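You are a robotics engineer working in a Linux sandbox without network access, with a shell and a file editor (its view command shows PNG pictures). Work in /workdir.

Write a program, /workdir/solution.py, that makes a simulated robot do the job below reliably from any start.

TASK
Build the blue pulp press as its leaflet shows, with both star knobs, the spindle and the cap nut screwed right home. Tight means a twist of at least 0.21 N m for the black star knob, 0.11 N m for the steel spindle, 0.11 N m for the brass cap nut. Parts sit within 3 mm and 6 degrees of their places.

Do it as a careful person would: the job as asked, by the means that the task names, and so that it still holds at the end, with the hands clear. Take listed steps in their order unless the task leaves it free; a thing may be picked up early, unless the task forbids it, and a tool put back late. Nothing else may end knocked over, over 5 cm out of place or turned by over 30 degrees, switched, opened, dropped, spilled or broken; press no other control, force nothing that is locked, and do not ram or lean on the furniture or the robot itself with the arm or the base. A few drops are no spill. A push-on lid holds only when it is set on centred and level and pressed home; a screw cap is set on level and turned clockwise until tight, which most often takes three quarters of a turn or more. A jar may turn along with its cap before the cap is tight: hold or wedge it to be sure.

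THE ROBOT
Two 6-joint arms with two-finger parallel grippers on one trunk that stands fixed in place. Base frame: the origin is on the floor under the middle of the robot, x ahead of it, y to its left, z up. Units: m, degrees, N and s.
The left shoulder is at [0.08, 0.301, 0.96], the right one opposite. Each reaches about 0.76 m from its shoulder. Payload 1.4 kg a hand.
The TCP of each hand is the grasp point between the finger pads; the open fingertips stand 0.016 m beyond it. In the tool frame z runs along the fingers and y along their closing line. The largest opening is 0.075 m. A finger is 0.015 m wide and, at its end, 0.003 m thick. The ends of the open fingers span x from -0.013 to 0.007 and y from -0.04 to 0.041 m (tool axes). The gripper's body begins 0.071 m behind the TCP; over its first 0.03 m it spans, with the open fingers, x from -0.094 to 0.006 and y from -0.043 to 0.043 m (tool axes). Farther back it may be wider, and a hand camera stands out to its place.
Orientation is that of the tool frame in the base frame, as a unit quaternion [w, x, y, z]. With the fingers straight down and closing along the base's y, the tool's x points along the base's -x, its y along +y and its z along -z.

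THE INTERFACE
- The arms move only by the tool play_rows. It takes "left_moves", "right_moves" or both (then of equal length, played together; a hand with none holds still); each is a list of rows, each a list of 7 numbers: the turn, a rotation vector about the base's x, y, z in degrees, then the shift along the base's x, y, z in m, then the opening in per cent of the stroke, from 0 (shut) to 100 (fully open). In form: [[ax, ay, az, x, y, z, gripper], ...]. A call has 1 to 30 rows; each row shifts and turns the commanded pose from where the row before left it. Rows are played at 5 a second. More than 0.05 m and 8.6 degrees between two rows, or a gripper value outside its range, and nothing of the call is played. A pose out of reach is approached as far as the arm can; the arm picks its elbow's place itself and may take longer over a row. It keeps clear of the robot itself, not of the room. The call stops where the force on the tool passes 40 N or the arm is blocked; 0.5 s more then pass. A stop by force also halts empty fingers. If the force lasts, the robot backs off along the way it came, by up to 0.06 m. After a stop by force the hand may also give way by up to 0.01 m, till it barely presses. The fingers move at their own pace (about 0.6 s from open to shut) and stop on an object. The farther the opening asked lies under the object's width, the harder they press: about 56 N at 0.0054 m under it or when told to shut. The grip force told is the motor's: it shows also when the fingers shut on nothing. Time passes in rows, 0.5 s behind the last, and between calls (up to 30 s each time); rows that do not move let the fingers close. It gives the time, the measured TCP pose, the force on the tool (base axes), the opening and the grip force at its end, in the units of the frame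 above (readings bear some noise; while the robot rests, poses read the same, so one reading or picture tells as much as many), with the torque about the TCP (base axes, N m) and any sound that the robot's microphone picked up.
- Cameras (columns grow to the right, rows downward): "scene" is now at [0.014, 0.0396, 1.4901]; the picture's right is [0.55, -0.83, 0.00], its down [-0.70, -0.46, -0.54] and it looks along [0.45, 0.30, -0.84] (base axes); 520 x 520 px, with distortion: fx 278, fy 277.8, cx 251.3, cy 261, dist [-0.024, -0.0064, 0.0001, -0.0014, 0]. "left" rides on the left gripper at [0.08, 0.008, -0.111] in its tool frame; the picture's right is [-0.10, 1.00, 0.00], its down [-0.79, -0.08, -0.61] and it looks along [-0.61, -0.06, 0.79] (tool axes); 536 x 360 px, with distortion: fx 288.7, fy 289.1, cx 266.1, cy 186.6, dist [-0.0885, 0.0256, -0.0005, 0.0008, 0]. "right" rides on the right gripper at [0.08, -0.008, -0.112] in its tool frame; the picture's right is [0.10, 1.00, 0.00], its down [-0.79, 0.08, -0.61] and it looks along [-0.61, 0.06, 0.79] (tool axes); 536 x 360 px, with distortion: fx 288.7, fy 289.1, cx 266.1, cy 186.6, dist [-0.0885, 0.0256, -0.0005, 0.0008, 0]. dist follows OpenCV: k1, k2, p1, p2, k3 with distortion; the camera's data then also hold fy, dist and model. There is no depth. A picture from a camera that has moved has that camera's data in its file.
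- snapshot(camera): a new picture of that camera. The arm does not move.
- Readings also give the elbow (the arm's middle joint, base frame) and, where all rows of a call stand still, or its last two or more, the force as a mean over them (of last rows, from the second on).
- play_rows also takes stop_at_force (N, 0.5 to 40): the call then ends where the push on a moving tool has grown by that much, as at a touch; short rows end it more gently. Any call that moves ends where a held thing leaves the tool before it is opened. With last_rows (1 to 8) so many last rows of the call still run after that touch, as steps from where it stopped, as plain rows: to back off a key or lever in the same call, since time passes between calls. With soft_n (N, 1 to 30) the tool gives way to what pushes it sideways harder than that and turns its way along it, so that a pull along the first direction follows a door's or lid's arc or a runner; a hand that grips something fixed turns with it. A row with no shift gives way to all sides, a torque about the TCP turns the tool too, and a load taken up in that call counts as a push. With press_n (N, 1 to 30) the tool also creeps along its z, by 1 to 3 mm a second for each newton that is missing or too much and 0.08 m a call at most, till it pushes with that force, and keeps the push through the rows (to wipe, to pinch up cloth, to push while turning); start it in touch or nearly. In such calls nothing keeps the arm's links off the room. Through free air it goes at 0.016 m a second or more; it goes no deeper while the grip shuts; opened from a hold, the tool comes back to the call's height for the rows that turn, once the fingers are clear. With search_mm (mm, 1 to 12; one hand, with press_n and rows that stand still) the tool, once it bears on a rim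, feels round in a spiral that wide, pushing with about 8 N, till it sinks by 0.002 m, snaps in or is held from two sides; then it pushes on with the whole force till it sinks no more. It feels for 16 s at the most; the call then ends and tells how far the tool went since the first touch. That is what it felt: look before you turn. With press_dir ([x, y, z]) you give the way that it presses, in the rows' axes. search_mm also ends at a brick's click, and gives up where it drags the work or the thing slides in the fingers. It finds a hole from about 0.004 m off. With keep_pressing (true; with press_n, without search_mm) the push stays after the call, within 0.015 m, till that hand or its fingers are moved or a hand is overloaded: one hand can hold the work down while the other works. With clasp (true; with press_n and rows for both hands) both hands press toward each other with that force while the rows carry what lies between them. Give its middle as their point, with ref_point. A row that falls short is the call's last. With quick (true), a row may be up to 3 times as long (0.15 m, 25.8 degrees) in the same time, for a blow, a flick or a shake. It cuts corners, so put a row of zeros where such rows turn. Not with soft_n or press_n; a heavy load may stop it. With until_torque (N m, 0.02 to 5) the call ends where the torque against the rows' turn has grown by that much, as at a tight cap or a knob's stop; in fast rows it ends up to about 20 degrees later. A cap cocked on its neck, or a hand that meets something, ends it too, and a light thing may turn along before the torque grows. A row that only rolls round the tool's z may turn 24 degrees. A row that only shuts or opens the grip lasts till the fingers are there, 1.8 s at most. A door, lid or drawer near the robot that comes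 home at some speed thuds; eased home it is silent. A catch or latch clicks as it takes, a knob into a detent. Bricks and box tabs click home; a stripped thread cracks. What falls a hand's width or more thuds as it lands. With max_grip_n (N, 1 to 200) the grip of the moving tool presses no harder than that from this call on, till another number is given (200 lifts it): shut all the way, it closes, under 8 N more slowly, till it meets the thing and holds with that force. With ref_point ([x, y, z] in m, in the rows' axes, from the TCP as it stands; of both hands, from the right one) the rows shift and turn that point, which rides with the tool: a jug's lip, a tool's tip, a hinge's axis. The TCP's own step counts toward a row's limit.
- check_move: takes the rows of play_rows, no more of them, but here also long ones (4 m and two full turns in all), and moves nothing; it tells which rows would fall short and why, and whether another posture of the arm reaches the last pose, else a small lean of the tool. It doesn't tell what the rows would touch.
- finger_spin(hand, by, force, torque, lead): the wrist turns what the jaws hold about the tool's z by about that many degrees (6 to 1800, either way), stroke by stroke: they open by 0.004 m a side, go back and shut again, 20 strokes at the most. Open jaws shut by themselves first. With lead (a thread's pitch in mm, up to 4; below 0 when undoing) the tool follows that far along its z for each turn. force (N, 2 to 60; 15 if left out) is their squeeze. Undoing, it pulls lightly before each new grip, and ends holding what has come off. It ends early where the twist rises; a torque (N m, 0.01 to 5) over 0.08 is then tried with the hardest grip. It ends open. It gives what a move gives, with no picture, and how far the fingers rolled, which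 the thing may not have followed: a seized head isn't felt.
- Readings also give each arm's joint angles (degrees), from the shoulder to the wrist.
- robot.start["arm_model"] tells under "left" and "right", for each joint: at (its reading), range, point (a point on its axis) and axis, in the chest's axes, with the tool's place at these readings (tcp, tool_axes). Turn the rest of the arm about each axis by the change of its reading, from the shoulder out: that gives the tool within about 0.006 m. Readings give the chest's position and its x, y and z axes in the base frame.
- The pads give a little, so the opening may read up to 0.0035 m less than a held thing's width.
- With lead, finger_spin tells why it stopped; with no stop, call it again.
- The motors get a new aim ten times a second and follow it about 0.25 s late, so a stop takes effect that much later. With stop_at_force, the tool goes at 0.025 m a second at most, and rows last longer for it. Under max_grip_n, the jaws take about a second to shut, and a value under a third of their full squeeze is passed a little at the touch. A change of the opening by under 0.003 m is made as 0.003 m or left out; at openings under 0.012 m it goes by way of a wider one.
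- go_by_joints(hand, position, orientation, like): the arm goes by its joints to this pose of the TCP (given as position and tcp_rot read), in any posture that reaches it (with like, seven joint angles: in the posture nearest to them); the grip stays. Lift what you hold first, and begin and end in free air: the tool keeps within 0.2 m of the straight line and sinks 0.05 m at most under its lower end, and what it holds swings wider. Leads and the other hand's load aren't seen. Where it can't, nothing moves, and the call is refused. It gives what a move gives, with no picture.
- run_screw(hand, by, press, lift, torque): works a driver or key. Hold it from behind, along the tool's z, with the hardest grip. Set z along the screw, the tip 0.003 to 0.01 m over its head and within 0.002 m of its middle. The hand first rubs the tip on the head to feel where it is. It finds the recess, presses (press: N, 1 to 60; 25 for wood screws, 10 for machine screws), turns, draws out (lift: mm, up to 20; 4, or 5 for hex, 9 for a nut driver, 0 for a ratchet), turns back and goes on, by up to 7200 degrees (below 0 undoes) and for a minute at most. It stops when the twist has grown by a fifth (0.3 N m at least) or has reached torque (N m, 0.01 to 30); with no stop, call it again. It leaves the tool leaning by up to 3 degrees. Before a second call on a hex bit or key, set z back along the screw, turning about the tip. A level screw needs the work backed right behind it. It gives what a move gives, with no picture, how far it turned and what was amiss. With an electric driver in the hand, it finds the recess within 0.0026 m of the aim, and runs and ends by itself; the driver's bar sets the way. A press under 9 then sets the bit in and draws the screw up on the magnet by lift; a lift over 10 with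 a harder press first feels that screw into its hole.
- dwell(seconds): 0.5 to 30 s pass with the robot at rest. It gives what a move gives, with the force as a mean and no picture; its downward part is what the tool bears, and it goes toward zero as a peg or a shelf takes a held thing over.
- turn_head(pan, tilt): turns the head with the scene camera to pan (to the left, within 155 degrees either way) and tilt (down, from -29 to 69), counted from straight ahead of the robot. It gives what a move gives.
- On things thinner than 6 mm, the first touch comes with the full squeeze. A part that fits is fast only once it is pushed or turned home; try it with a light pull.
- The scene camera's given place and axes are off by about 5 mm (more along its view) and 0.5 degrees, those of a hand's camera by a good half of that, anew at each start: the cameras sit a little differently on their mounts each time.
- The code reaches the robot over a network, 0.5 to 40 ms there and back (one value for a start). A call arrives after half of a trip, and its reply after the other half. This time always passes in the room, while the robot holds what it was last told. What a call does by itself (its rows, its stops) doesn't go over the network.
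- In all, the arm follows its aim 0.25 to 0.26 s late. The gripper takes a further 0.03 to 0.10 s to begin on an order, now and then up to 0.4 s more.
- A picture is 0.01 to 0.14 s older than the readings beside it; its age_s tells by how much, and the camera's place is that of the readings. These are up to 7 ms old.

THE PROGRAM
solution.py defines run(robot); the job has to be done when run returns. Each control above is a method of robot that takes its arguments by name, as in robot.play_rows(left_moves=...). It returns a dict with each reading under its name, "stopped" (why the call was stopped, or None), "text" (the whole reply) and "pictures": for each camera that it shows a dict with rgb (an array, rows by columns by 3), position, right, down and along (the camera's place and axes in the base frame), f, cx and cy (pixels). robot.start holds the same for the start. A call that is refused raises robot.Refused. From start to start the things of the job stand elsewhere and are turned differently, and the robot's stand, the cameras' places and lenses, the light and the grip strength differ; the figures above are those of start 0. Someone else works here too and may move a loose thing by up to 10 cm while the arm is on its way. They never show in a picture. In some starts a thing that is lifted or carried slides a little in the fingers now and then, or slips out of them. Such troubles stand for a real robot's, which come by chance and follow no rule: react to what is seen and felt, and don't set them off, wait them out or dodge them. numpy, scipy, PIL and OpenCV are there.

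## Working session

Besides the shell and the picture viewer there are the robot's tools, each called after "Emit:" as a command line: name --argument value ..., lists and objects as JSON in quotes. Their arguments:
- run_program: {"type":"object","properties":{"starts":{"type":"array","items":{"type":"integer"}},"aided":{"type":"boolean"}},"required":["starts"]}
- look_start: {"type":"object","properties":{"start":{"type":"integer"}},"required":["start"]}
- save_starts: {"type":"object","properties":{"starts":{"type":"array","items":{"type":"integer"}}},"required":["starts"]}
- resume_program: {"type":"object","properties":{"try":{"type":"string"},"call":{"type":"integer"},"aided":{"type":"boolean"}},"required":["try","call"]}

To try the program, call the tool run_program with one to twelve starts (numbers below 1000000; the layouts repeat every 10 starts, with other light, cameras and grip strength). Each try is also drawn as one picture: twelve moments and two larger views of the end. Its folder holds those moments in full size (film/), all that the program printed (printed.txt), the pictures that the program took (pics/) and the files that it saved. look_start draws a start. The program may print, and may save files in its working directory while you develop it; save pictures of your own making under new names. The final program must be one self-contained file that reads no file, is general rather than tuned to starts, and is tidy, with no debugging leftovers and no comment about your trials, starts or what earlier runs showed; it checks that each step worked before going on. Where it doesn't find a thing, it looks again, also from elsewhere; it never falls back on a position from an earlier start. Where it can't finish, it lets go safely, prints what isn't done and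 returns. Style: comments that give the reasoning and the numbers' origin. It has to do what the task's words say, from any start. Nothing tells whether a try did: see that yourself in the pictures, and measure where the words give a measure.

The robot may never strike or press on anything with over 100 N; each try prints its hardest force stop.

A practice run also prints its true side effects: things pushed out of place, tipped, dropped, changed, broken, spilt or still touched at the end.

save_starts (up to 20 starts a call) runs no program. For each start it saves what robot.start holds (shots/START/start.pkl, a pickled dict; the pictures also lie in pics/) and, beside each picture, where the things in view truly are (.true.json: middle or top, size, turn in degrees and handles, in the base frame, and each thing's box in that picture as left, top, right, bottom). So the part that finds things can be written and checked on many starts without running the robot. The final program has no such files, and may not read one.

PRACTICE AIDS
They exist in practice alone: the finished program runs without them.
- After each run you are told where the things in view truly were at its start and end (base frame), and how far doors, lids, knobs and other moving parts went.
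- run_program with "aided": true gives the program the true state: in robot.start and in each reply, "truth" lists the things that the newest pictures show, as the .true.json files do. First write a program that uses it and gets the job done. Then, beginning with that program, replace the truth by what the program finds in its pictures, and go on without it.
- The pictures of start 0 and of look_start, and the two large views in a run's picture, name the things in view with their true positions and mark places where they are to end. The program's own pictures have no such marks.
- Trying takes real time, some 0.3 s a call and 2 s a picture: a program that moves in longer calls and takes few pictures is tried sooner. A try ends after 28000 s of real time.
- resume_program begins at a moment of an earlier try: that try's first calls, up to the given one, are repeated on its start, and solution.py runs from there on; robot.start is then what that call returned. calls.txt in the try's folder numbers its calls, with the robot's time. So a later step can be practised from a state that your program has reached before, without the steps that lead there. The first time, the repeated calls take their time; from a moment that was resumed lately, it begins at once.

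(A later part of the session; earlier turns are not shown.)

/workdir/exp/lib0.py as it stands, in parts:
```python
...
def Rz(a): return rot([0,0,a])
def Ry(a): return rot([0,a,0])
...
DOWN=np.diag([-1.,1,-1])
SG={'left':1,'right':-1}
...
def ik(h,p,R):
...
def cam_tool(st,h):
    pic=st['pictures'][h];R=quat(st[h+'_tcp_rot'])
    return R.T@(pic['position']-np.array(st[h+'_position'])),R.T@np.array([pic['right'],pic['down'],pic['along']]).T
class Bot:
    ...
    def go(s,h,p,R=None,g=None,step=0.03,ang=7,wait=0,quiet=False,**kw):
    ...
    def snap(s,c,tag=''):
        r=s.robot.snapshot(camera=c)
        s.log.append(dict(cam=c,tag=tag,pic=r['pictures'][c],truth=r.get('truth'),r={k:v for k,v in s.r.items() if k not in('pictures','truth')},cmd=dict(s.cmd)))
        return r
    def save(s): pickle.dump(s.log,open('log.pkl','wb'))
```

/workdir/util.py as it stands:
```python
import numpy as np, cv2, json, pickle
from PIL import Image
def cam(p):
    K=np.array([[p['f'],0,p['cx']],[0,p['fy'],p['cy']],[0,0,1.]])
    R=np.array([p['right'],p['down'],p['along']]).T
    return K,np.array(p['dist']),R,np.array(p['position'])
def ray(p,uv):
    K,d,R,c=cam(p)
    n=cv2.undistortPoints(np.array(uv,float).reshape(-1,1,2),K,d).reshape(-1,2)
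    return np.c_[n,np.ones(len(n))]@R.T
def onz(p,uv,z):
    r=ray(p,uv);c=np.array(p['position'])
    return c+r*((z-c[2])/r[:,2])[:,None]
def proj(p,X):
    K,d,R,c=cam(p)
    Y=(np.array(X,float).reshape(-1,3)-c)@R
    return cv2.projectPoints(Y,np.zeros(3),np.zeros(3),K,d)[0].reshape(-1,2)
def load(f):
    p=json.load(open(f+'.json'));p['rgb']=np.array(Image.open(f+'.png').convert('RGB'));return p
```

```bash
cd /workdir; head -22 runs/004_start0/printed.txt; ls runs/004_start0; python3 -c "
import pickle
from util import *
L=pickle.load(open('runs/004_start0/log.pkl','rb'))
print([t for t in L[0]['truth']])
W=Image.new('RGB',(536*3,360*2))
for i,n in enumerate([0,2,5,7,8,10]):
    W.paste(Image.fromarray(L[n]['pic']['rgb']).rotate(180),(536*(i%3),360*(i//3)))
W.save('pics/a.png')"
```

```text
dict_keys(['stopped', 'text', 'taken', 'truth', 'pictures'])
go l [0.3  0.33 0.99] err [-8.3 -3.4 -1.6] [-0.3  1.5  0.3] None [-2.5, -0.3, -2.1] 0.075 
go l [0.4597 0.4317 1.05  ] err [-9.3 -9.7 -6.1] [-1.2  2.5 -2.9] None [-4.2, -2.0, -3.0] 0.075 
go l [0.4951 0.6226 1.075 ] err [ 4.5  5.1 10.9] [ 1.8 -2.4  1.6] None [-5.3, -2.8, -3.2] 0.075 
go l [0.5375 0.5378 1.075 ] err [ 3.4 -0.6  0.4] [-0.3 -0.2 -1.9] None [-4.5, -1.7, -3.1] 0.075 
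go l [0.5622 0.4494 1.075 ] err [ 2.4 -0.5  5. ] [-0.3 -0.8 -1.7] None [-5.4, -0.7, -3.1] 0.075 
go l [0.5622 0.3363 1.075 ] err [ 1.9 -3.6  6.3] [-0.8 -0.7 -1.6] None [-5.9, 1.0, -3.5] 0.075 
go l [0.6188 0.3928 1.    ] err [-9.3 -1.5  0.4] [0.1 1.6 1. ] None [-6.5, -0.8, -2.5] 0.075 
go l [0.6082 0.4954 1.    ] err [-5.4  0.3  8.3] [ 0.2 -0.4  1.6] None [2.5, 0.1, 2.9] 0.075 
go l [0.5658 0.5661 1.    ] err [ -3.4   0.8 -10.4] [-0.5  1.6  1.9] None [8.6, 3.3, 3.9] 0.075 
go l [0.5021 0.6297 1.    ] err [ -2.3   0.3 -14.8] [-1.3  2.1  1.7] None [6.7, 5.1, 2.3] 0.075 
go l [0.488  0.6156 0.915 ] err [-11.4  -4.2 -19. ] [-2.6  4.   0.8] None [5.4, 3.3, -0.3] 0.075 
go l [0.5516 0.5519 0.915 ] err [-0.5 -0.6  6. ] [ 0.1 -0.9 -1.7] None [-7.2, -3.1, -1.5] 0.075 
go l [0.6082 0.4954 0.915 ] err [ 2.4 -2.7  8.9] [-0.1 -1.5 -1.9] None [-7.5, -1.6, -2.1] 0.075 
go l [0.6542 0.4282 0.915 ] err [ 8.7 -3.6 13.1] [-0.3 -2.3 -2. ] None [-8.4, -1.7, -1.9] 0.075 
go l [0.4597 0.5731 1.05  ] err [ 8.1  5.2 -5.5] [ 0.3 -0.3  1.8] None [3.6, 2.5, 1.4] 0.075 
go l [0.3  0.33 0.97] err [ 9.1  4.8 -2.8] [ 1.  -0.2  1.3] None [3.8, 0.6, 1.1] 0.075 
go l [0.3  0.33 0.97] err [ 7.8  4.5 -2.2] [ 0.9 -0.1  1.1] None [4.9, 0.3, 0.8] 0.075 
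go l [0.3  0.33 0.97] err [ 7.8  4.4 -2.2] [ 0.9 -0.1  1.1] None [4.4, 1.4, 1.4] 0.075 
go l [0.3  0.33 0.97] err [ 7.7  4.4 -2.3] [ 0.9 -0.1  1.1] None [4.1, 1.3, 0.9] 0.075 
go l [0.302 0.33  0.97 ] err [ 5.7  4.3 -2.3] [ 0.9 -0.1  1.1] None [2.5, 0.8, 0.5] 0.075 
go l [0.304 0.33  0.97 ] err [ 3.3  4.3 -2.3] [0.9 0.1 1.1] None [0.4, -0.2, -0.4] 0.075 
calls.txt
film
film.png
log.pkl
pics
printed.txt
solution.py
[{'name': 'white drip cup', 'centre': [0.15, 0.497, 0.756], 'size': [0.046, 0.046, 0.032], 'yaw': 153.0, 'tilt': 0, 'foot_top_z': [0.74, 0.772]}, {'name': 'steel juice dish', 'centre': [0.208, 0.415, 0.751], 'size': [0.092, 0.12, 0.022], 'yaw': -49.0, 'tilt': 0, 'foot_top_z': [0.74, 0.762]}, {'name': 'white drain disc', 'centre': [0.268, 0.284, 0.747], 'size': [0.058, 0.058, 0.014], 'yaw': -45.0, 'tilt': 0, 'foot_top_z': [0.74, 0.754]}, {'name': 'steel press basket', 'centre': [0.422, 0.522, 0.77], 'size': [0.068, 0.068, 0.06], 'yaw': -129.0, 'tilt': 0, 'foot_top_z': [0.74, 0.8]}, {'name': 'wooden ram', 'centre': [0.294, 0.58, 0.77], 'size': [0.06, 0.06, 0.06], 'yaw': 126.0, 'tilt': 0, 'foot_top_z': [0.74, 0.8]}, {'name': 'steel pillar', 'centre': [0.435, 0.216, 0.78], 'size': [0.02, 0.02, 0.08], 'yaw': 61.0, 'tilt': 0, 'foot_top_z': [0.74, 0.82]}, {'name': 'steel pillar', 'centre': [0.475, 0.473, 0.78], 'size': [0.02, 0.02, 0.08], 'yaw': -34.0, 'tilt': 0, 'foot_top_z': [0.74, 0.82]}, {'name': 'blue yoke', 'centre': [0.39, 0.174, 0.751], 'size': [0.18, 0.036, 0.022], 'yaw': 125.0, 'tilt': 0, 'foot_top_z': [0.74, 0.762]}, {'name': 'red hand wheel', 'centre': [0.521, 0.064, 0.752], 'size': [0.08, 0.08, 0.024], 'yaw': -29.0, 'tilt': 0, 'foot_top_z': [0.74, 0.764]}, {'name': 'black star knob', 'centre': [0.639, 0.194, 0.75], 'size': [0.033, 0.033, 0.021], 'yaw': 64.0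, 'tilt': 0, 'foot_top_z': [0.74, 0.761]}, {'name': 'black star knob', 'centre': [0.547, 0.185, 0.75], 'size': [0.033, 0.033, 0.021], 'yaw': -79.0, 'tilt': 0, 'foot_top_z': [0.74, 0.761]}, {'name': 'steel spindle', 'centre': [0.571, 0.36, 0.755], 'size': [0.029, 0.029, 0.086], 'yaw': 88.0, 'tilt': 90, 'foot_top_z': [0.74, 0.769]}, {'name': 'brass cap nut', 'centre': [0.647, 0.305, 0.75], 'size': [0.025, 0.025, 0.02], 'yaw': 17.0, 'tilt': 0, 'foot_top_z': [0.74, 0.759]}, {'name': 'leaflet', 'centre': [0.681, 0.504, 0.873], 'size': [0.42, 0.193, 0.265], 'yaw': -40.0, 'tilt': 0, 'foot_top_z': [0.74, 1.005]}, {'name': 'wooden parts holder', 'centre': [0.52, 0.265, 0.763], 'size': [0.052, 0.15, 0.047], 'yaw': -45.0, 'tilt': 0, 'foot_top_z': [0.74, 0.787]}, {'name': 'blue press base', 'centre': [0.389, 0.361, 0.828], 'size': [0.196, 0.167, 0.176], 'yaw': -45.0, 'tilt': 0, 'foot_top_z': [0.74, 0.916]}]
```

View /workdir/pics/a.png

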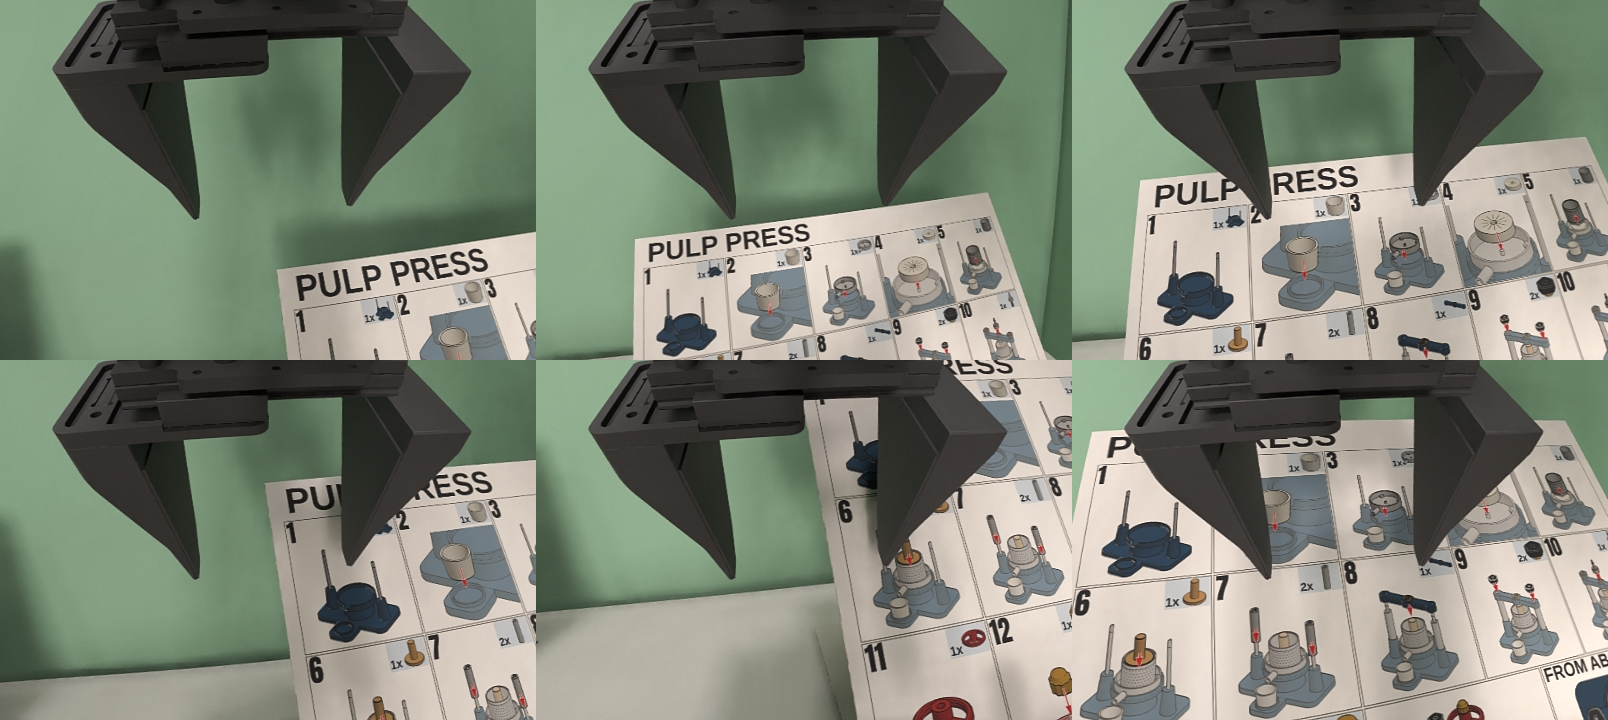

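```bash
cd /workdir; cat >> exp/lib0.py <<'E'
def hand_pts(w=0.075):
    P=[]
    for s in(-1,1):
        for t in np.linspace(0,1,8):
            z=0.016-t*0.087
            for x in(0.007-0.02*t,-0.013-0.06*t):
                for y in (w/2,w/2+0.003+0.033*t): P.append([x,s*y,z])
    for x in np.linspace(-0.094,0.006,6):
        for y in np.linspace(-0.05,0.05,6):
            for z in(-0.071,-0.1,-0.14,-0.18): P.append([x,y,z])
    for x in np.linspace(0,0.105,6):
        for y in(-0.025,0,0.025):
            for z in(-0.085,-0.13): P.append([x,y,z])
    return np.array(P)
def obstacles(truth):
    O=[]
    for t in truth:
        if 'size' not in t: continue
        c=np.array(t['centre']);Y=Rz(t['yaw'])
        if 'press base' in t['name']:
            for s in(-1,1):O.append((*(c+Y@[0.072*s,0.036,0])[:2],0.015,0.916))
            O.append((*c[:2],0.11,0.80))
        elif 'leaflet' in t['name']: pass
        else: O.append((*c[:2],max(t['size'][:2])/2*1.1,t['foot_top_z'][1]))
    return np.array(O)
def clearance(p,R,O,w=0.075):
    X=p+hand_pts(w)@R.T
    d=np.linalg.norm(X[:,None,:2]-O[None,:,:2],axis=2)-O[:,2]
    return min(np.maximum(d,X[:,2:]-O[:,3]).min(),X[:,2].min()-0.74)
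def view(b,h,X,dist,tilt,dyaw,O,row=20,zs=0.95,tag=''):
    c,C=cam_tool(b.robot.start,h)
    az=np.degrees(np.arctan2(X[1]-0.3*SG[h],X[0]-0.06))
    for d in np.arange(dist,dist+0.15,0.01):
        R=Rz(az)@Ry(-tilt)@Rz(dyaw)@DOWN
        u=np.array([-np.sin(np.radians(row)),0,np.cos(np.radians(row))])
        p=np.array(X)-R@u*d-R@c
        if ik(h,p,R)[1]>4 and clearance(p,R,O)>0.025: break
    else:
        print('no view',tag,tilt,dyaw);return
    def high(p,R):
        q=np.array([p[0],p[1],max(p[2],zs)]);e=q-[0.06,0.3*SG[h],0];e[2]=0;e/=np.linalg.norm(e)
        k=0
        while ik(h,q,R)[1]<2 and k<20:q=q-e*0.005;k+=1
        return q
    p0,R0=b.cmd[h]
    b.go(h,high(p0,R0),quiet=True,step=0.04)
    b.go(h,high(p,R),R,quiet=True,step=0.04,ang=8)
    r=b.go(h,p,R,quiet=True,wait=2)
    if r['stopped']:print(tag,r['stopped'])
    b.snap(h,f'{tag} {tilt} {dyaw} {d:.2f}')
E
cat exp/lib0.py > solution.py; cat >> solution.py <<'E'
def run(robot):
    b=Bot(robot);T=robot.start['truth'];O=obstacles(T)
    base=[t for t in T if 'press base' in t['name']][0]
    c=np.array(base['centre']);Y=Rz(base['yaw'])
    if base['yaw']==-45:
        h='left'
        b.go('right',[0.3,-0.15,0.97])
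        for t in T:
            if any(k in t['name'] for k in['cup','dish','disc','basket','ram']):
                for tilt,dy in[(0,0),(30,0),(0,70)]:
                    view(b,h,t['centre'],0.15,tilt,dy,O,tag=t['name'])
        for tilt,dy in[(0,0),(30,0),(0,80),(0,-80)]:
            view(b,h,c*[1,1,0]+[0,0,0.79],0.24,tilt,dy,O,tag='base',row=24)
        view(b,h,c*[1,1,0]+[0,0,0.77]+Y@[0,-0.03,0],0.15,0,0,O,tag='base')
        view(b,h,c*[1,1,0]+[0,0,0.9]+Y@[0.072,0.036,0],0.15,25,0,O,tag='rod')
        B=np.array([0.389,0.361,0]);Y=Rz(45)
        def W(x,y,z): return B+Y@[x,y,0]+[0,0,z]
        R=Y@Ry(-25)@DOWN
        b.go(h,W(0.08,0,0.98),R)
        for y in [0.05,-0.05,-0.15,-0.22]:
            p=W(0.21,y,0.94)
            while ik(h,p,R)[1]<4: p=p-Y[:,0]*0.005
            b.go(h,p,R)
            p=W(0.2,y,0.87)
            while ik(h,p,R)[1]<4: p=p-Y[:,0]*0.005
            b.go(h,p,R)
            b.snap(h,'leaflet')
            b.go(h,p+[0,0,0.07]-Y[:,0]*0.01,R)
    else:
        h='right'
        b.go('left',[0.28,0.3,0.97])
        for t in T:
            if any(k in t['name'] for k in['pillar','yoke','wheel','knob','spindle','nut','holder']):
                for tilt,dy in[(0,0),(30,0),(0,70),(45,0)]:
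                    view(b,h,t['centre'],0.15,tilt,dy,O,tag=t['name'])
    b.save()
E
```

```text
(no output)
```

Emit:
run_program --starts '[0,5]' --aided true

```text
start 0: the program ran to its end; ended at 121 s after 98 calls; force stops 0; side effects: none; picture: runs/005_start0/film.png
truly, at the start (base frame, m): white drip cup middle [0.15, 0.497, 0.756], turned 153.0 degrees; steel juice dish middle [0.208, 0.415, 0.751], turned -49.0 degrees; white drain disc middle [0.268, 0.284, 0.747], turned -45.0 degrees; steel press basket middle [0.422, 0.522, 0.77], turned -129.0 degrees; wooden ram middle [0.294, 0.58, 0.77], turned 126.0 degrees; steel pillar middle [0.435, 0.216, 0.78], turned 61.0 degrees; steel pillar middle [0.475, 0.473, 0.78], turned -34.0 degrees; blue yoke middle [0.39, 0.174, 0.751], turned 125.0 degrees; red hand wheel middle [0.521, 0.064, 0.752], turned -29.0 degrees; black star knob middle [0.639, 0.194, 0.75], turned 64.0 degrees; black star knob middle [0.547, 0.185, 0.75], turned -79.0 degrees; steel spindle middle [0.571, 0.36, 0.755], turned 88.0 degrees; brass cap nut middle [0.647, 0.305, 0.75], turned 17.0 degrees; blue press base middle [0.389, 0.361, 0.828], turned -45.0 degrees; wooden parts holder middle [0.52, 0.265, 0.763], turned -45.0 degrees; pink bottle middle [0.153, 0.662, 0.78], turned -30.0 degrees
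truly, at the end (base frame, m): white drip cup middle [0.15, 0.497, 0.756], turned 153.0 degrees; steel juice dish middle [0.208, 0.415, 0.751], turned -49.0 degrees; white drain disc middle [0.268, 0.284, 0.747], turned -45.0 degrees; steel press basket middle [0.422, 0.522, 0.77], turned -129.0 degrees; wooden ram middle [0.294, 0.58, 0.77], turned 126.0 degrees; steel pillar middle [0.435, 0.216, 0.78], turned 61.0 degrees; steel pillar middle [0.475, 0.473, 0.78], turned -34.0 degrees; blue yoke middle [0.39, 0.174, 0.751], turned 125.0 degrees; red hand wheel middle [0.521, 0.064, 0.752], turned -29.0 degrees; black star knob middle [0.639, 0.194, 0.75], turned 64.0 degrees; black star knob middle [0.547, 0.185, 0.75], turned -79.0 degrees; steel spindle middle [0.571, 0.36, 0.755], turned 88.0 degrees; brass cap nut middle [0.647, 0.305, 0.75], turned 17.0 degrees; wooden parts holder middle [0.52, 0.265, 0.763], turned -45.0 degrees; leaflet middle [0.681, 0.504, 0.873], turned -40.0 degrees; blue press base middle [0.389, 0.361, 0.828], turned -45.0 degrees
go r [ 0.3  -0.15  0.97] err [-0.5  5.5 -1.7] [-0.6  1.  -1.5] None [2.9, 1.3, 1.7] 0.075 
no view steel press basket 30 0
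go l [0.4456 0.4176 0.98  ] err [ 36.2 -50.2  -9.7] [-2.7 -1.4  4. ] None [-0.8, 0.4, -1.7] 0.075 
go l [0.5021 0.5448 0.94  ] err [ 37.1 -45.3   5.8] [-1.2 -3.7  8.1] None [-7.1, -3.3, -2.2] 0.075 
go l [0.4951 0.5378 0.87  ] err [ 29.9 -45.1   0.4] [-2.3 -0.7  7.6] None [4.3, 2.0, 0.4] 0.075 
go l [0.488  0.5307 0.94  ] err [ 37.5 -39.9 -11.2] [-1.8 -2.4  7.4] None [-0.9, -0.1, -1.9] 0.075 
go l [0.5693 0.4706 0.94  ] err [ 23.6 -34.4   8.9] [-2.6 -4.3  5.4] None [-3.4, -0.5, -0.2] 0.075 ["left hand out of reach, approached as far as the arm can: row 4 (row 4: the arm can't take that pose from this posture; short by 0.018 m and 0.0 degrees)"]
go l [0.5658 0.4671 0.87  ] err [  9.4 -35.1 -17.4] [-3.6  1.5  6.1] None [10.2, 1.5, -0.3] 0.075 
go l [0.5587 0.46   0.94  ] err [ 24.9 -31.1 -16.2] [-2.8 -2.3  6. ] None [0.9, 1.2, -2.9] 0.075 
go l [0.587  0.3469 0.94  ] err [12.7 -9.7  6.6] [-2.8 -3.4  5.6] None [-0.3, 1.0, 0.3] 0.075 ["left hand out of reach, approached as far as the arm can: row 4 (row 4: the arm can't take that pose from this posture; short by 0.031 m and 0.0 degrees)"]
go l [0.6117 0.3716 0.87  ] err [  7.8 -12.5  11.2] [-2.6 -3.1  7.2] None [-2.4, 0.3, 0.1] 0.075 
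go l [0.6047 0.3645 0.94  ] err [ 20.6  -5.  -43.3] [-2.4 -5.   7.2] None [-5.4, -0.8, -0.2] 0.075 ["left hand out of reach, approached as far as the arm can: row 1 (row 1: the arm can't take that pose from this posture; short by 0.007 m and 0.0 degrees)"]
go l [0.5728 0.2337 0.94  ] err [ 11.4  -4.  -68.5] [-2.6 -0.4  5.2] None [8.9, -1.6, 0.3] 0.075 
go l [0.6082 0.2691 0.87  ] err [  6.8  -4.2 -50.4] [-2.  -1.6  7.6] None [-9.7, 0.5, -1.9] 0.075 
go l [0.6011 0.262  0.94  ] err [ 23.6  -0.9 -36.6] [-2.9 -6.5  7. ] None [-3.9, 1.1, 0.6] 0.075

start 5: the program ran to its end; ended at 142 s after 113 calls; force stops 0; side effects: none; picture: runs/005_start5/film.png
truly, at the start (base frame, m): white drip cup middle [0.451, 0.283, 0.756], turned 4.0 degrees; steel juice dish middle [0.402, 0.171, 0.751], turned 62.0 degrees; white drain disc middle [0.33, 0.027, 0.747], turned -89.0 degrees; steel press basket middle [0.582, 0.152, 0.77], turned -3.0 degrees; wooden ram middle [0.608, 0.273, 0.77], turned -44.0 degrees; steel pillar middle [0.402, -0.148, 0.78], turned -43.0 degrees; steel pillar middle [0.627, -0.054, 0.78], turned -95.0 degrees; blue yoke middle [0.335, -0.122, 0.751], turned -83.0 degrees; red hand wheel middle [0.369, -0.343, 0.752], turned -61.0 degrees; black star knob middle [0.458, -0.258, 0.75], turned 3.0 degrees; black star knob middle [0.53, -0.29, 0.75], turned 30.0 degrees; steel spindle middle [0.63, -0.213, 0.755], turned -85.0 degrees; brass cap nut middle [0.538, -0.375, 0.75], turned 37.0 degrees; wooden parts holder middle [0.505, -0.18, 0.763], turned -90.0 degrees; blue press base middle [0.481, -0.02, 0.828], turned -90.0 degrees; orange bottle middle [0.382, 0.36, 0.78], turned -103.0 degrees
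truly, at the end (base frame, m): white drip cup middle [0.451, 0.283, 0.756], turned 4.0 degrees; steel juice dish middle [0.402, 0.171, 0.751], turned 62.0 degrees; white drain disc middle [0.33, 0.027, 0.747], turned -89.0 degrees; steel press basket middle [0.582, 0.152, 0.77], turned -3.0 degrees; wooden ram middle [0.608, 0.273, 0.77], turned -44.0 degrees; steel pillar middle [0.402, -0.148, 0.78], turned -43.0 degrees; steel pillar middle [0.627, -0.054, 0.78], turned -95.0 degrees; blue yoke middle [0.335, -0.122, 0.751], turned -83.0 degrees; red hand wheel middle [0.369, -0.343, 0.752], turned -61.0 degrees; black star knob middle [0.458, -0.258, 0.75], turned 3.0 degrees; black star knob middle [0.53, -0.29, 0.75], turned 30.0 degrees; steel spindle middle [0.63, -0.213, 0.755], turned -85.0 degrees; brass cap nut middle [0.538, -0.375, 0.75], turned 37.0 degrees; wooden parts holder middle [0.505, -0.18, 0.763], turned -90.0 degrees; orange bottle middle [0.382, 0.36, 0.78], turned -103.0 degrees; green bottle middle [0.346, 0.424, 0.78], turned -110.0 degrees
go l [0.28 0.3  0.97] err [ 3.2 -2.1 -0.6] [0.7 0.6 1.8] None [3.7, -0.1, 1.8] 0.0749 
no view steel pillar 0 0
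no view steel pillar 0 70
no view steel pillar 45 0
no view black star knob 0 0
no view steel spindle 0 0
no view steel spindle 0 70
no view brass cap nut 0 0
no view wooden parts holder 0 0
```

```bash
cd /workdir; cat > sheet.py <<'E'
import pickle,sys
from util import *
from PIL import ImageDraw
def sheet(ims,labels=None,cols=4,out='pics/a.png'):
    w=max(i.shape[1] for i in ims);h=max(i.shape[0] for i in ims)
    W=Image.new('RGB',(w*cols,h*((len(ims)+cols-1)//cols)))
    for k,i in enumerate(ims):
        I=Image.fromarray(i)
        if labels: ImageDraw.Draw(I).text((3,3),labels[k],fill=(255,0,255))
        W.paste(I,(w*(k%cols),h*(k//cols)))
    W.save(out)
def crop(im,c,half,scale,flip=True):
    hx,hy=(half,half) if np.isscalar(half) else half
    s=-scale if flip else scale
    M=np.array([[s,0,hx*scale-s*c[0]],[0,s,hy*scale-s*c[1]]],float)
    return cv2.warpAffine(im,M,(int(2*hx*scale),int(2*hy*scale)),flags=cv2.INTER_CUBIC)
E
python3 -c "
from sheet import *
L=pickle.load(open('runs/005_start0/log.pkl','rb'))
print([(i,l['tag']) for i,l in enumerate(L)])
sheet([crop(l['pic']['rgb'],(268,110),(135,110),1.5) for l in L[:14]],[l['tag'] for l in L],cols=4)
sheet([crop(l['pic']['rgb'],(268,180),(268,180),1.5) for l in L[-4:]],cols=2,out='pics/b.png')
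"
```

```text
[(0, 'white drip cup 0 0 0.18'), (1, 'white drip cup 30 0 0.18'), (2, 'white drip cup 0 70 0.18'), (3, 'steel juice dish 0 0 0.22'), (4, 'steel juice dish 30 0 0.18'), (5, 'steel juice dish 0 70 0.18'), (6, 'white drain disc 0 0 0.22'), (7, 'white drain disc 30 0 0.21'), (8, 'white drain disc 0 70 0.22'), (9, 'steel press basket 0 0 0.22'), (10, 'steel press basket 0 70 0.20'), (11, 'wooden ram 0 0 0.20'), (12, 'wooden ram 30 0 0.21'), (13, 'wooden ram 0 70 0.20'), (14, 'base 0 0 0.28'), (15, 'base 30 0 0.24'), (16, 'base 0 80 0.31'), (17, 'base 0 -80 0.26'), (18, 'base 0 0 0.24'), (19, 'rod 25 0 0.18'), (20, 'leaflet'), (21, 'leaflet'), (22, 'leaflet'), (23, 'leaflet')]
```

View /workdir/pics/a.png

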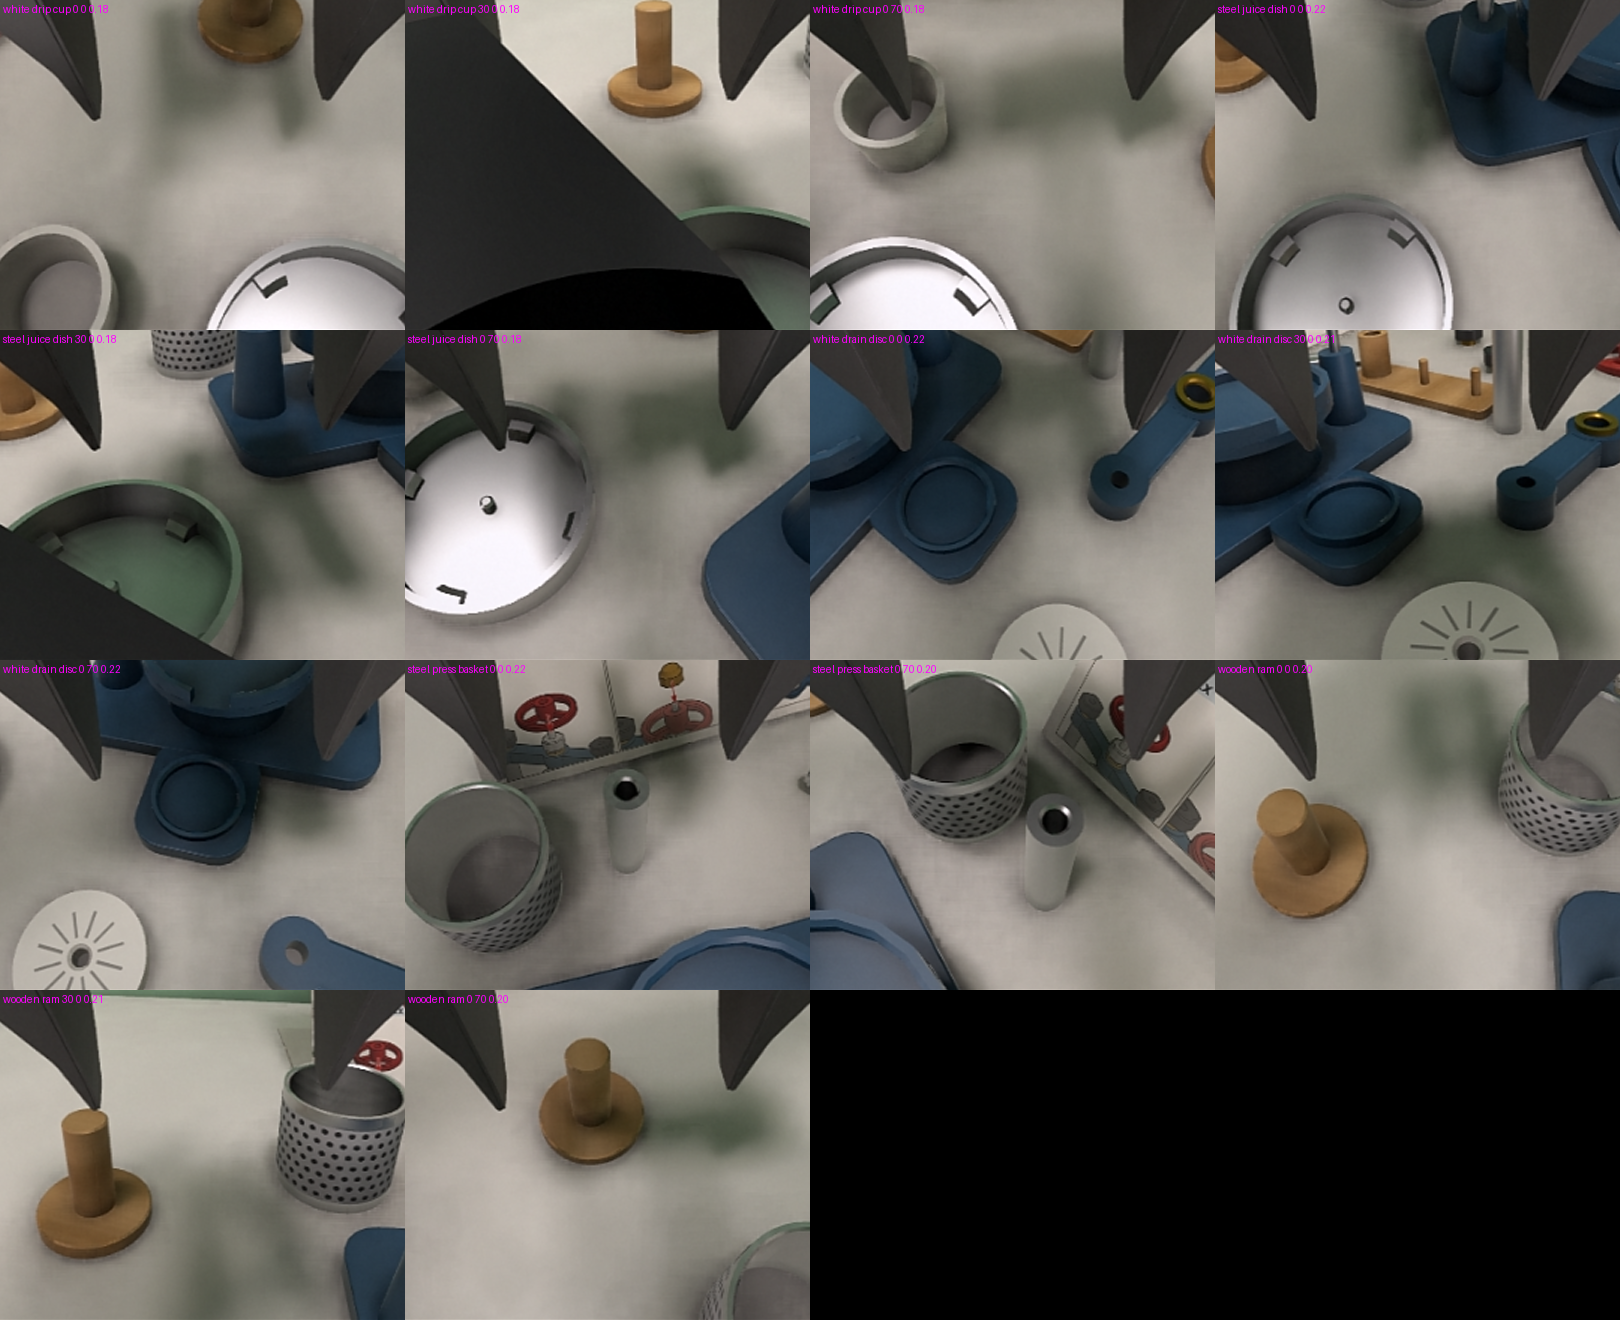

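View /workdir/pics/b.png

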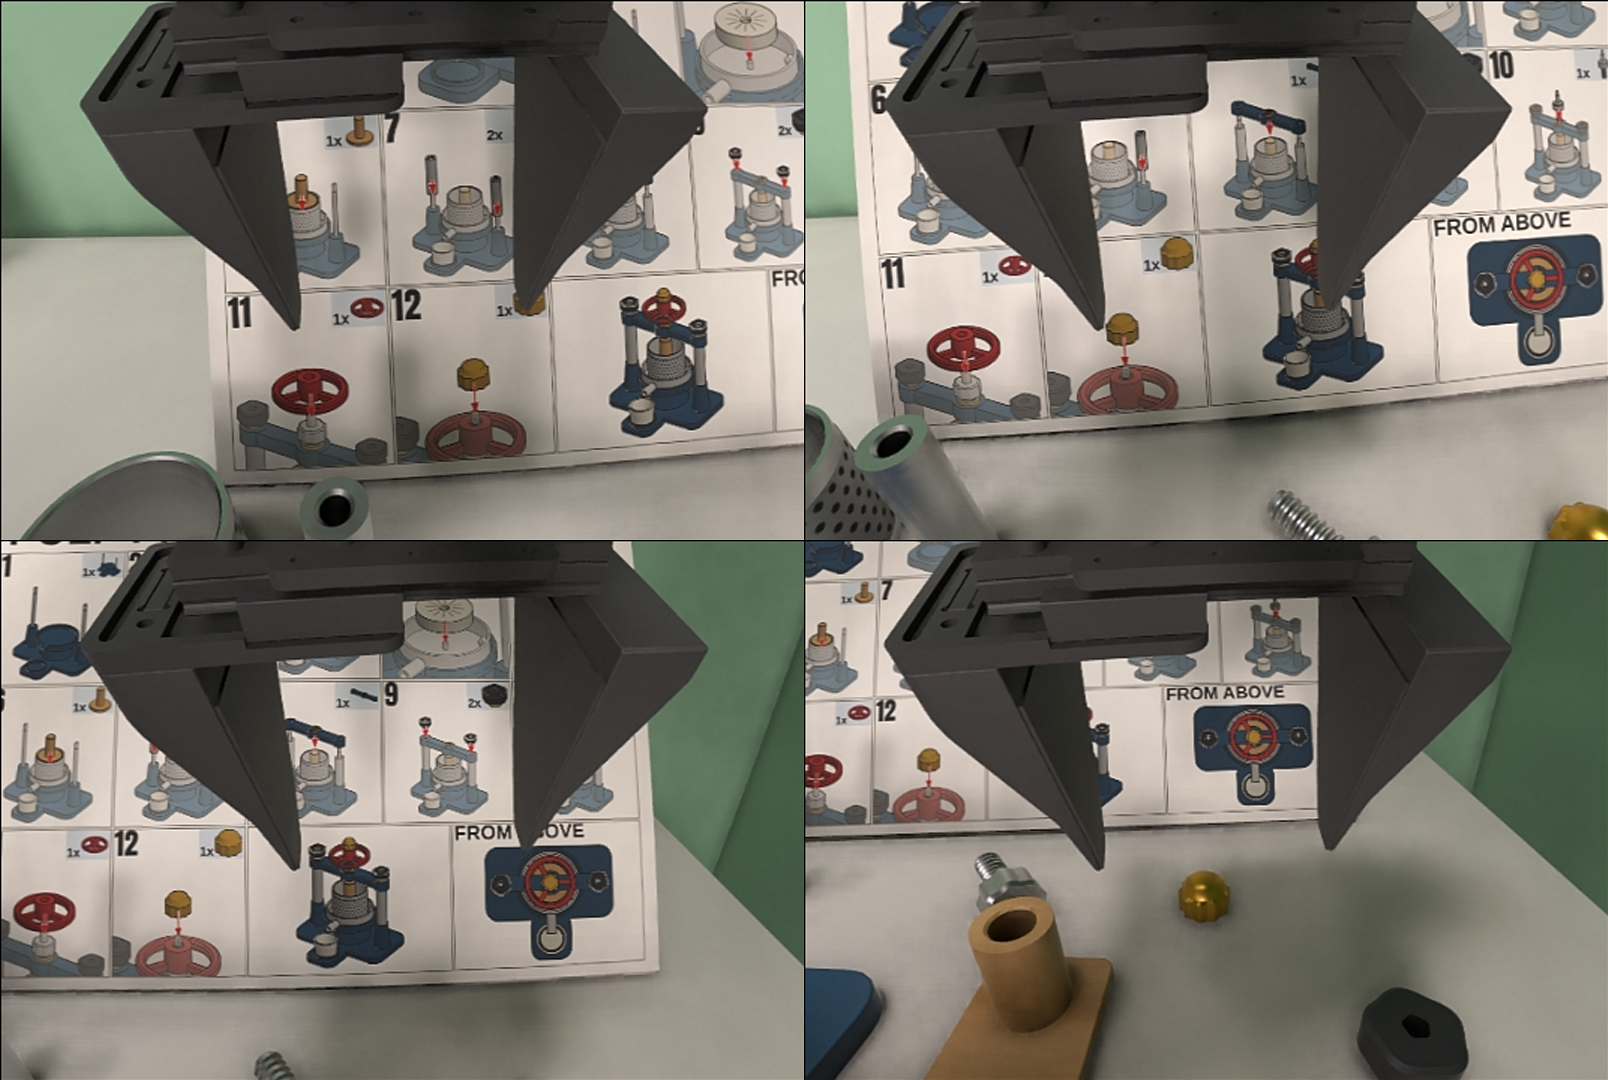

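```bash
cd /workdir; python3 -c "
from sheet import *
L=pickle.load(open('runs/005_start0/log.pkl','rb'))
sheet([crop(l['pic']['rgb'],(268,130),(200,130),1.35) for l in L[14:20]],[l['tag'] for l in L[14:20]],cols=3)
L=pickle.load(open('runs/005_start5/log.pkl','rb'))
print([(i,l['tag']) for i,l in enumerate(L)])
sheet([crop(l['pic']['rgb'],(268,100),(110,90),1.2) for l in L],[str(i)+l['tag'] for i,l in enumerate(L)],cols=7,out='pics/b.png')
"
```

```text
[(0, 'steel pillar 0 0 0.22'), (1, 'steel pillar 30 0 0.20'), (2, 'steel pillar 0 70 0.21'), (3, 'steel pillar 45 0 0.20'), (4, 'steel pillar 30 0 0.26'), (5, 'blue yoke 0 0 0.23'), (6, 'blue yoke 30 0 0.18'), (7, 'blue yoke 0 70 0.21'), (8, 'blue yoke 45 0 0.18'), (9, 'red hand wheel 0 0 0.18'), (10, 'red hand wheel 30 0 0.18'), (11, 'red hand wheel 0 70 0.18'), (12, 'red hand wheel 45 0 0.18'), (13, 'black star knob 0 0 0.21'), (14, 'black star knob 30 0 0.22'), (15, 'black star knob 0 70 0.21'), (16, 'black star knob 45 0 0.22'), (17, 'black star knob 30 0 0.22'), (18, 'black star knob 0 70 0.21'), (19, 'black star knob 45 0 0.24'), (20, 'steel spindle 30 0 0.21'), (21, 'steel spindle 45 0 0.23'), (22, 'brass cap nut 30 0 0.17'), (23, 'brass cap nut 0 70 0.18'), (24, 'brass cap nut 45 0 0.18'), (25, 'wooden parts holder 30 0 0.22'), (26, 'wooden parts holder 0 70 0.25'), (27, 'wooden parts holder 45 0 0.29')]
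```

View /workdir/pics/a.png

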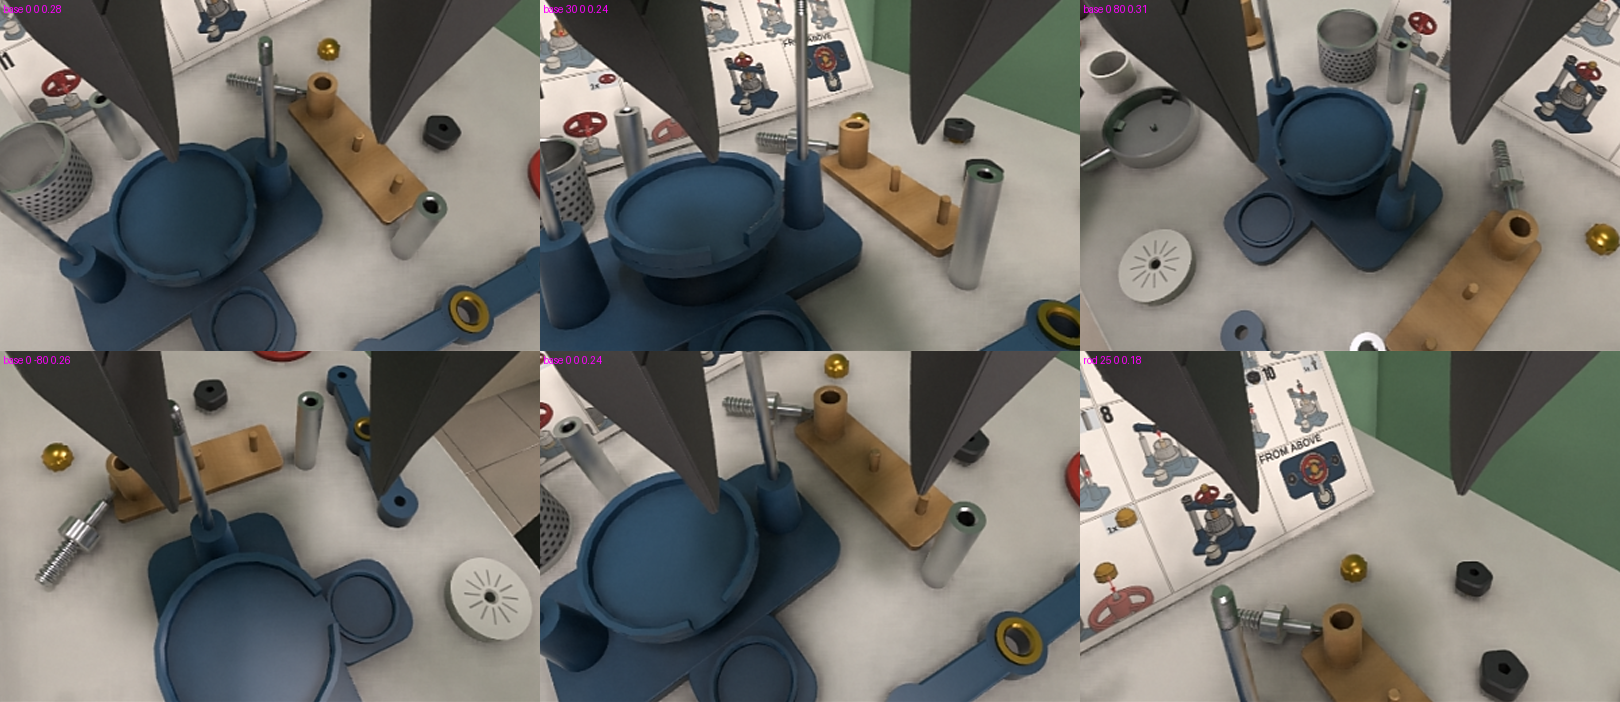

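View /workdir/pics/b.png

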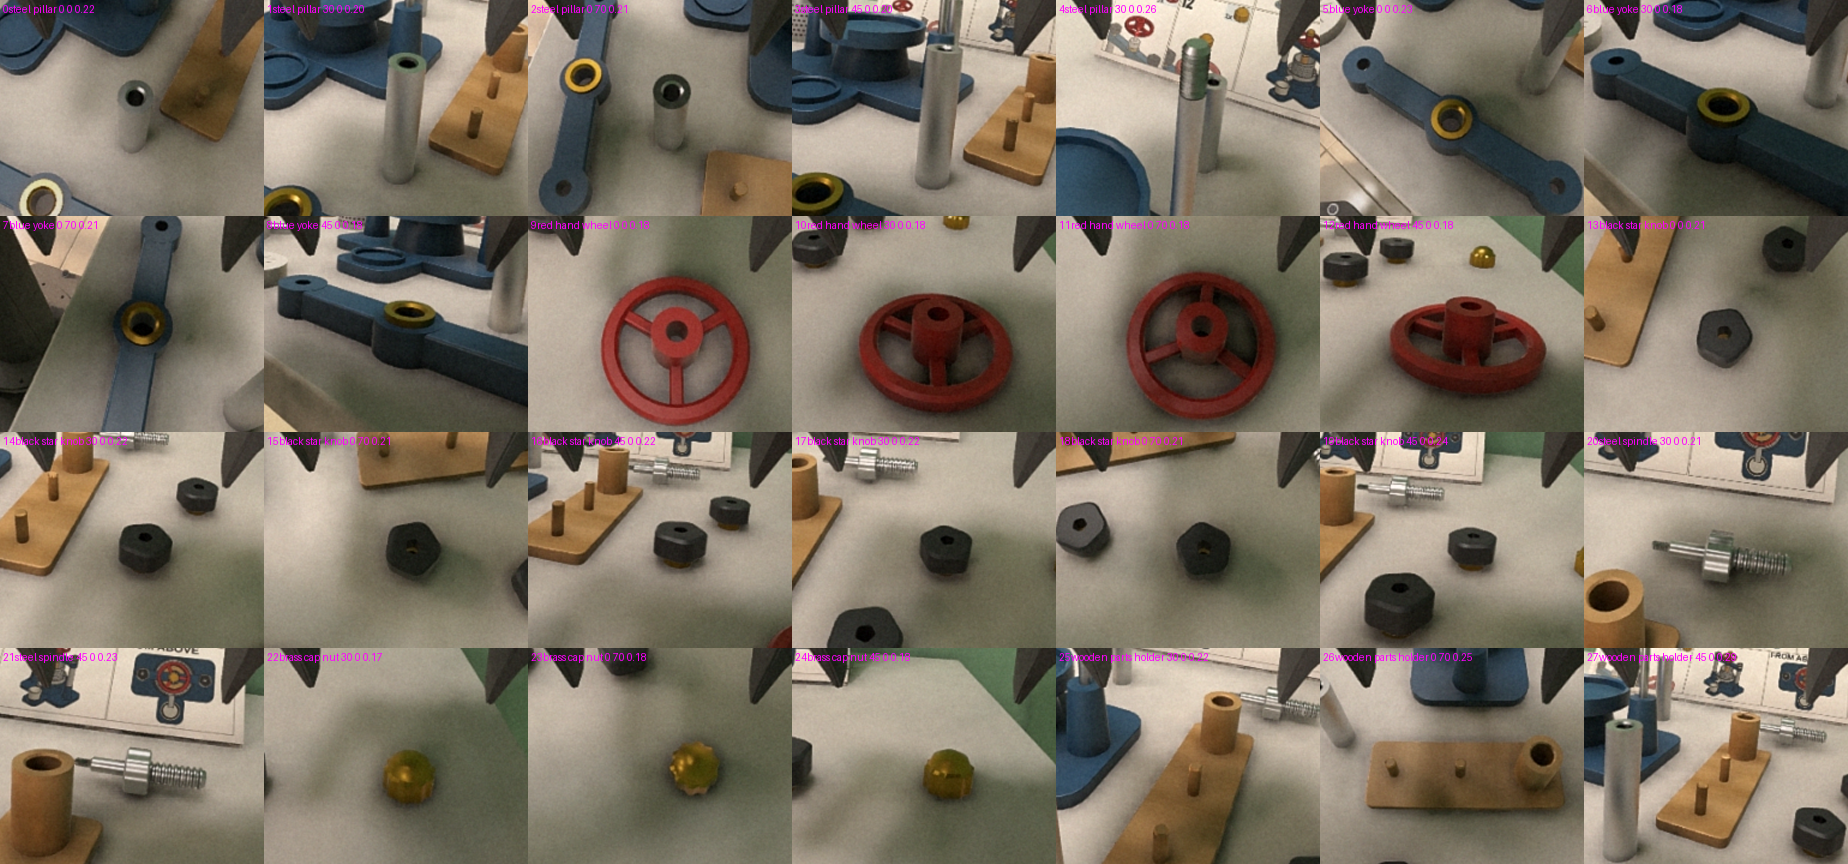

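```bash
cd /workdir; cat exp/lib0.py > solution.py; cat >> solution.py <<'E'
def run(robot):
    b=Bot(robot);T=robot.start['truth'];O=obstacles(T)
    h='right'
    b.go('left',[0.28,0.3,0.97])
    # gripper pictures from the scene camera and from the left hand
    Rl=Rz(-90)@Ry(-50)@DOWN
    b.go('left',[0.3,0.1,0.98],Rl)
    for a in [-45,0,45,90,135]:
        b.go(h,[0.3,-0.12,0.93],Rz(a)@DOWN)
        b.snap('left')
    b.go(h,[0.3,-0.12,0.93],DOWN)
    b.go('left',[0.28,0.3,0.97],DOWN)
    R=Rz(13)@Ry(-10)@DOWN
    b.go(h,[0.45,-0.192,0.95],R)
    b.go(h,[0.47,-0.192,0.875],R)
    b.go(h,[0.517,-0.192,0.875],R);b.snap(h)
    b.go(h,[0.517,-0.192,0.875],R,g=0,wait=5);b.snap(h)
    for i in range(8):
        r=b.go(h,b.cmd[h][0]+[-0.01,0,0],stop_at_force=15)
        print([ (t['centre'],t['yaw'],t['tilt']) for t in b.snap('scene')['truth'] if 'press base' in t['name']])
        if r['stopped']:break
    b.go(h,b.cmd[h][0],g=100,wait=5)
    b.save()
E
```

```text
(no output)
```

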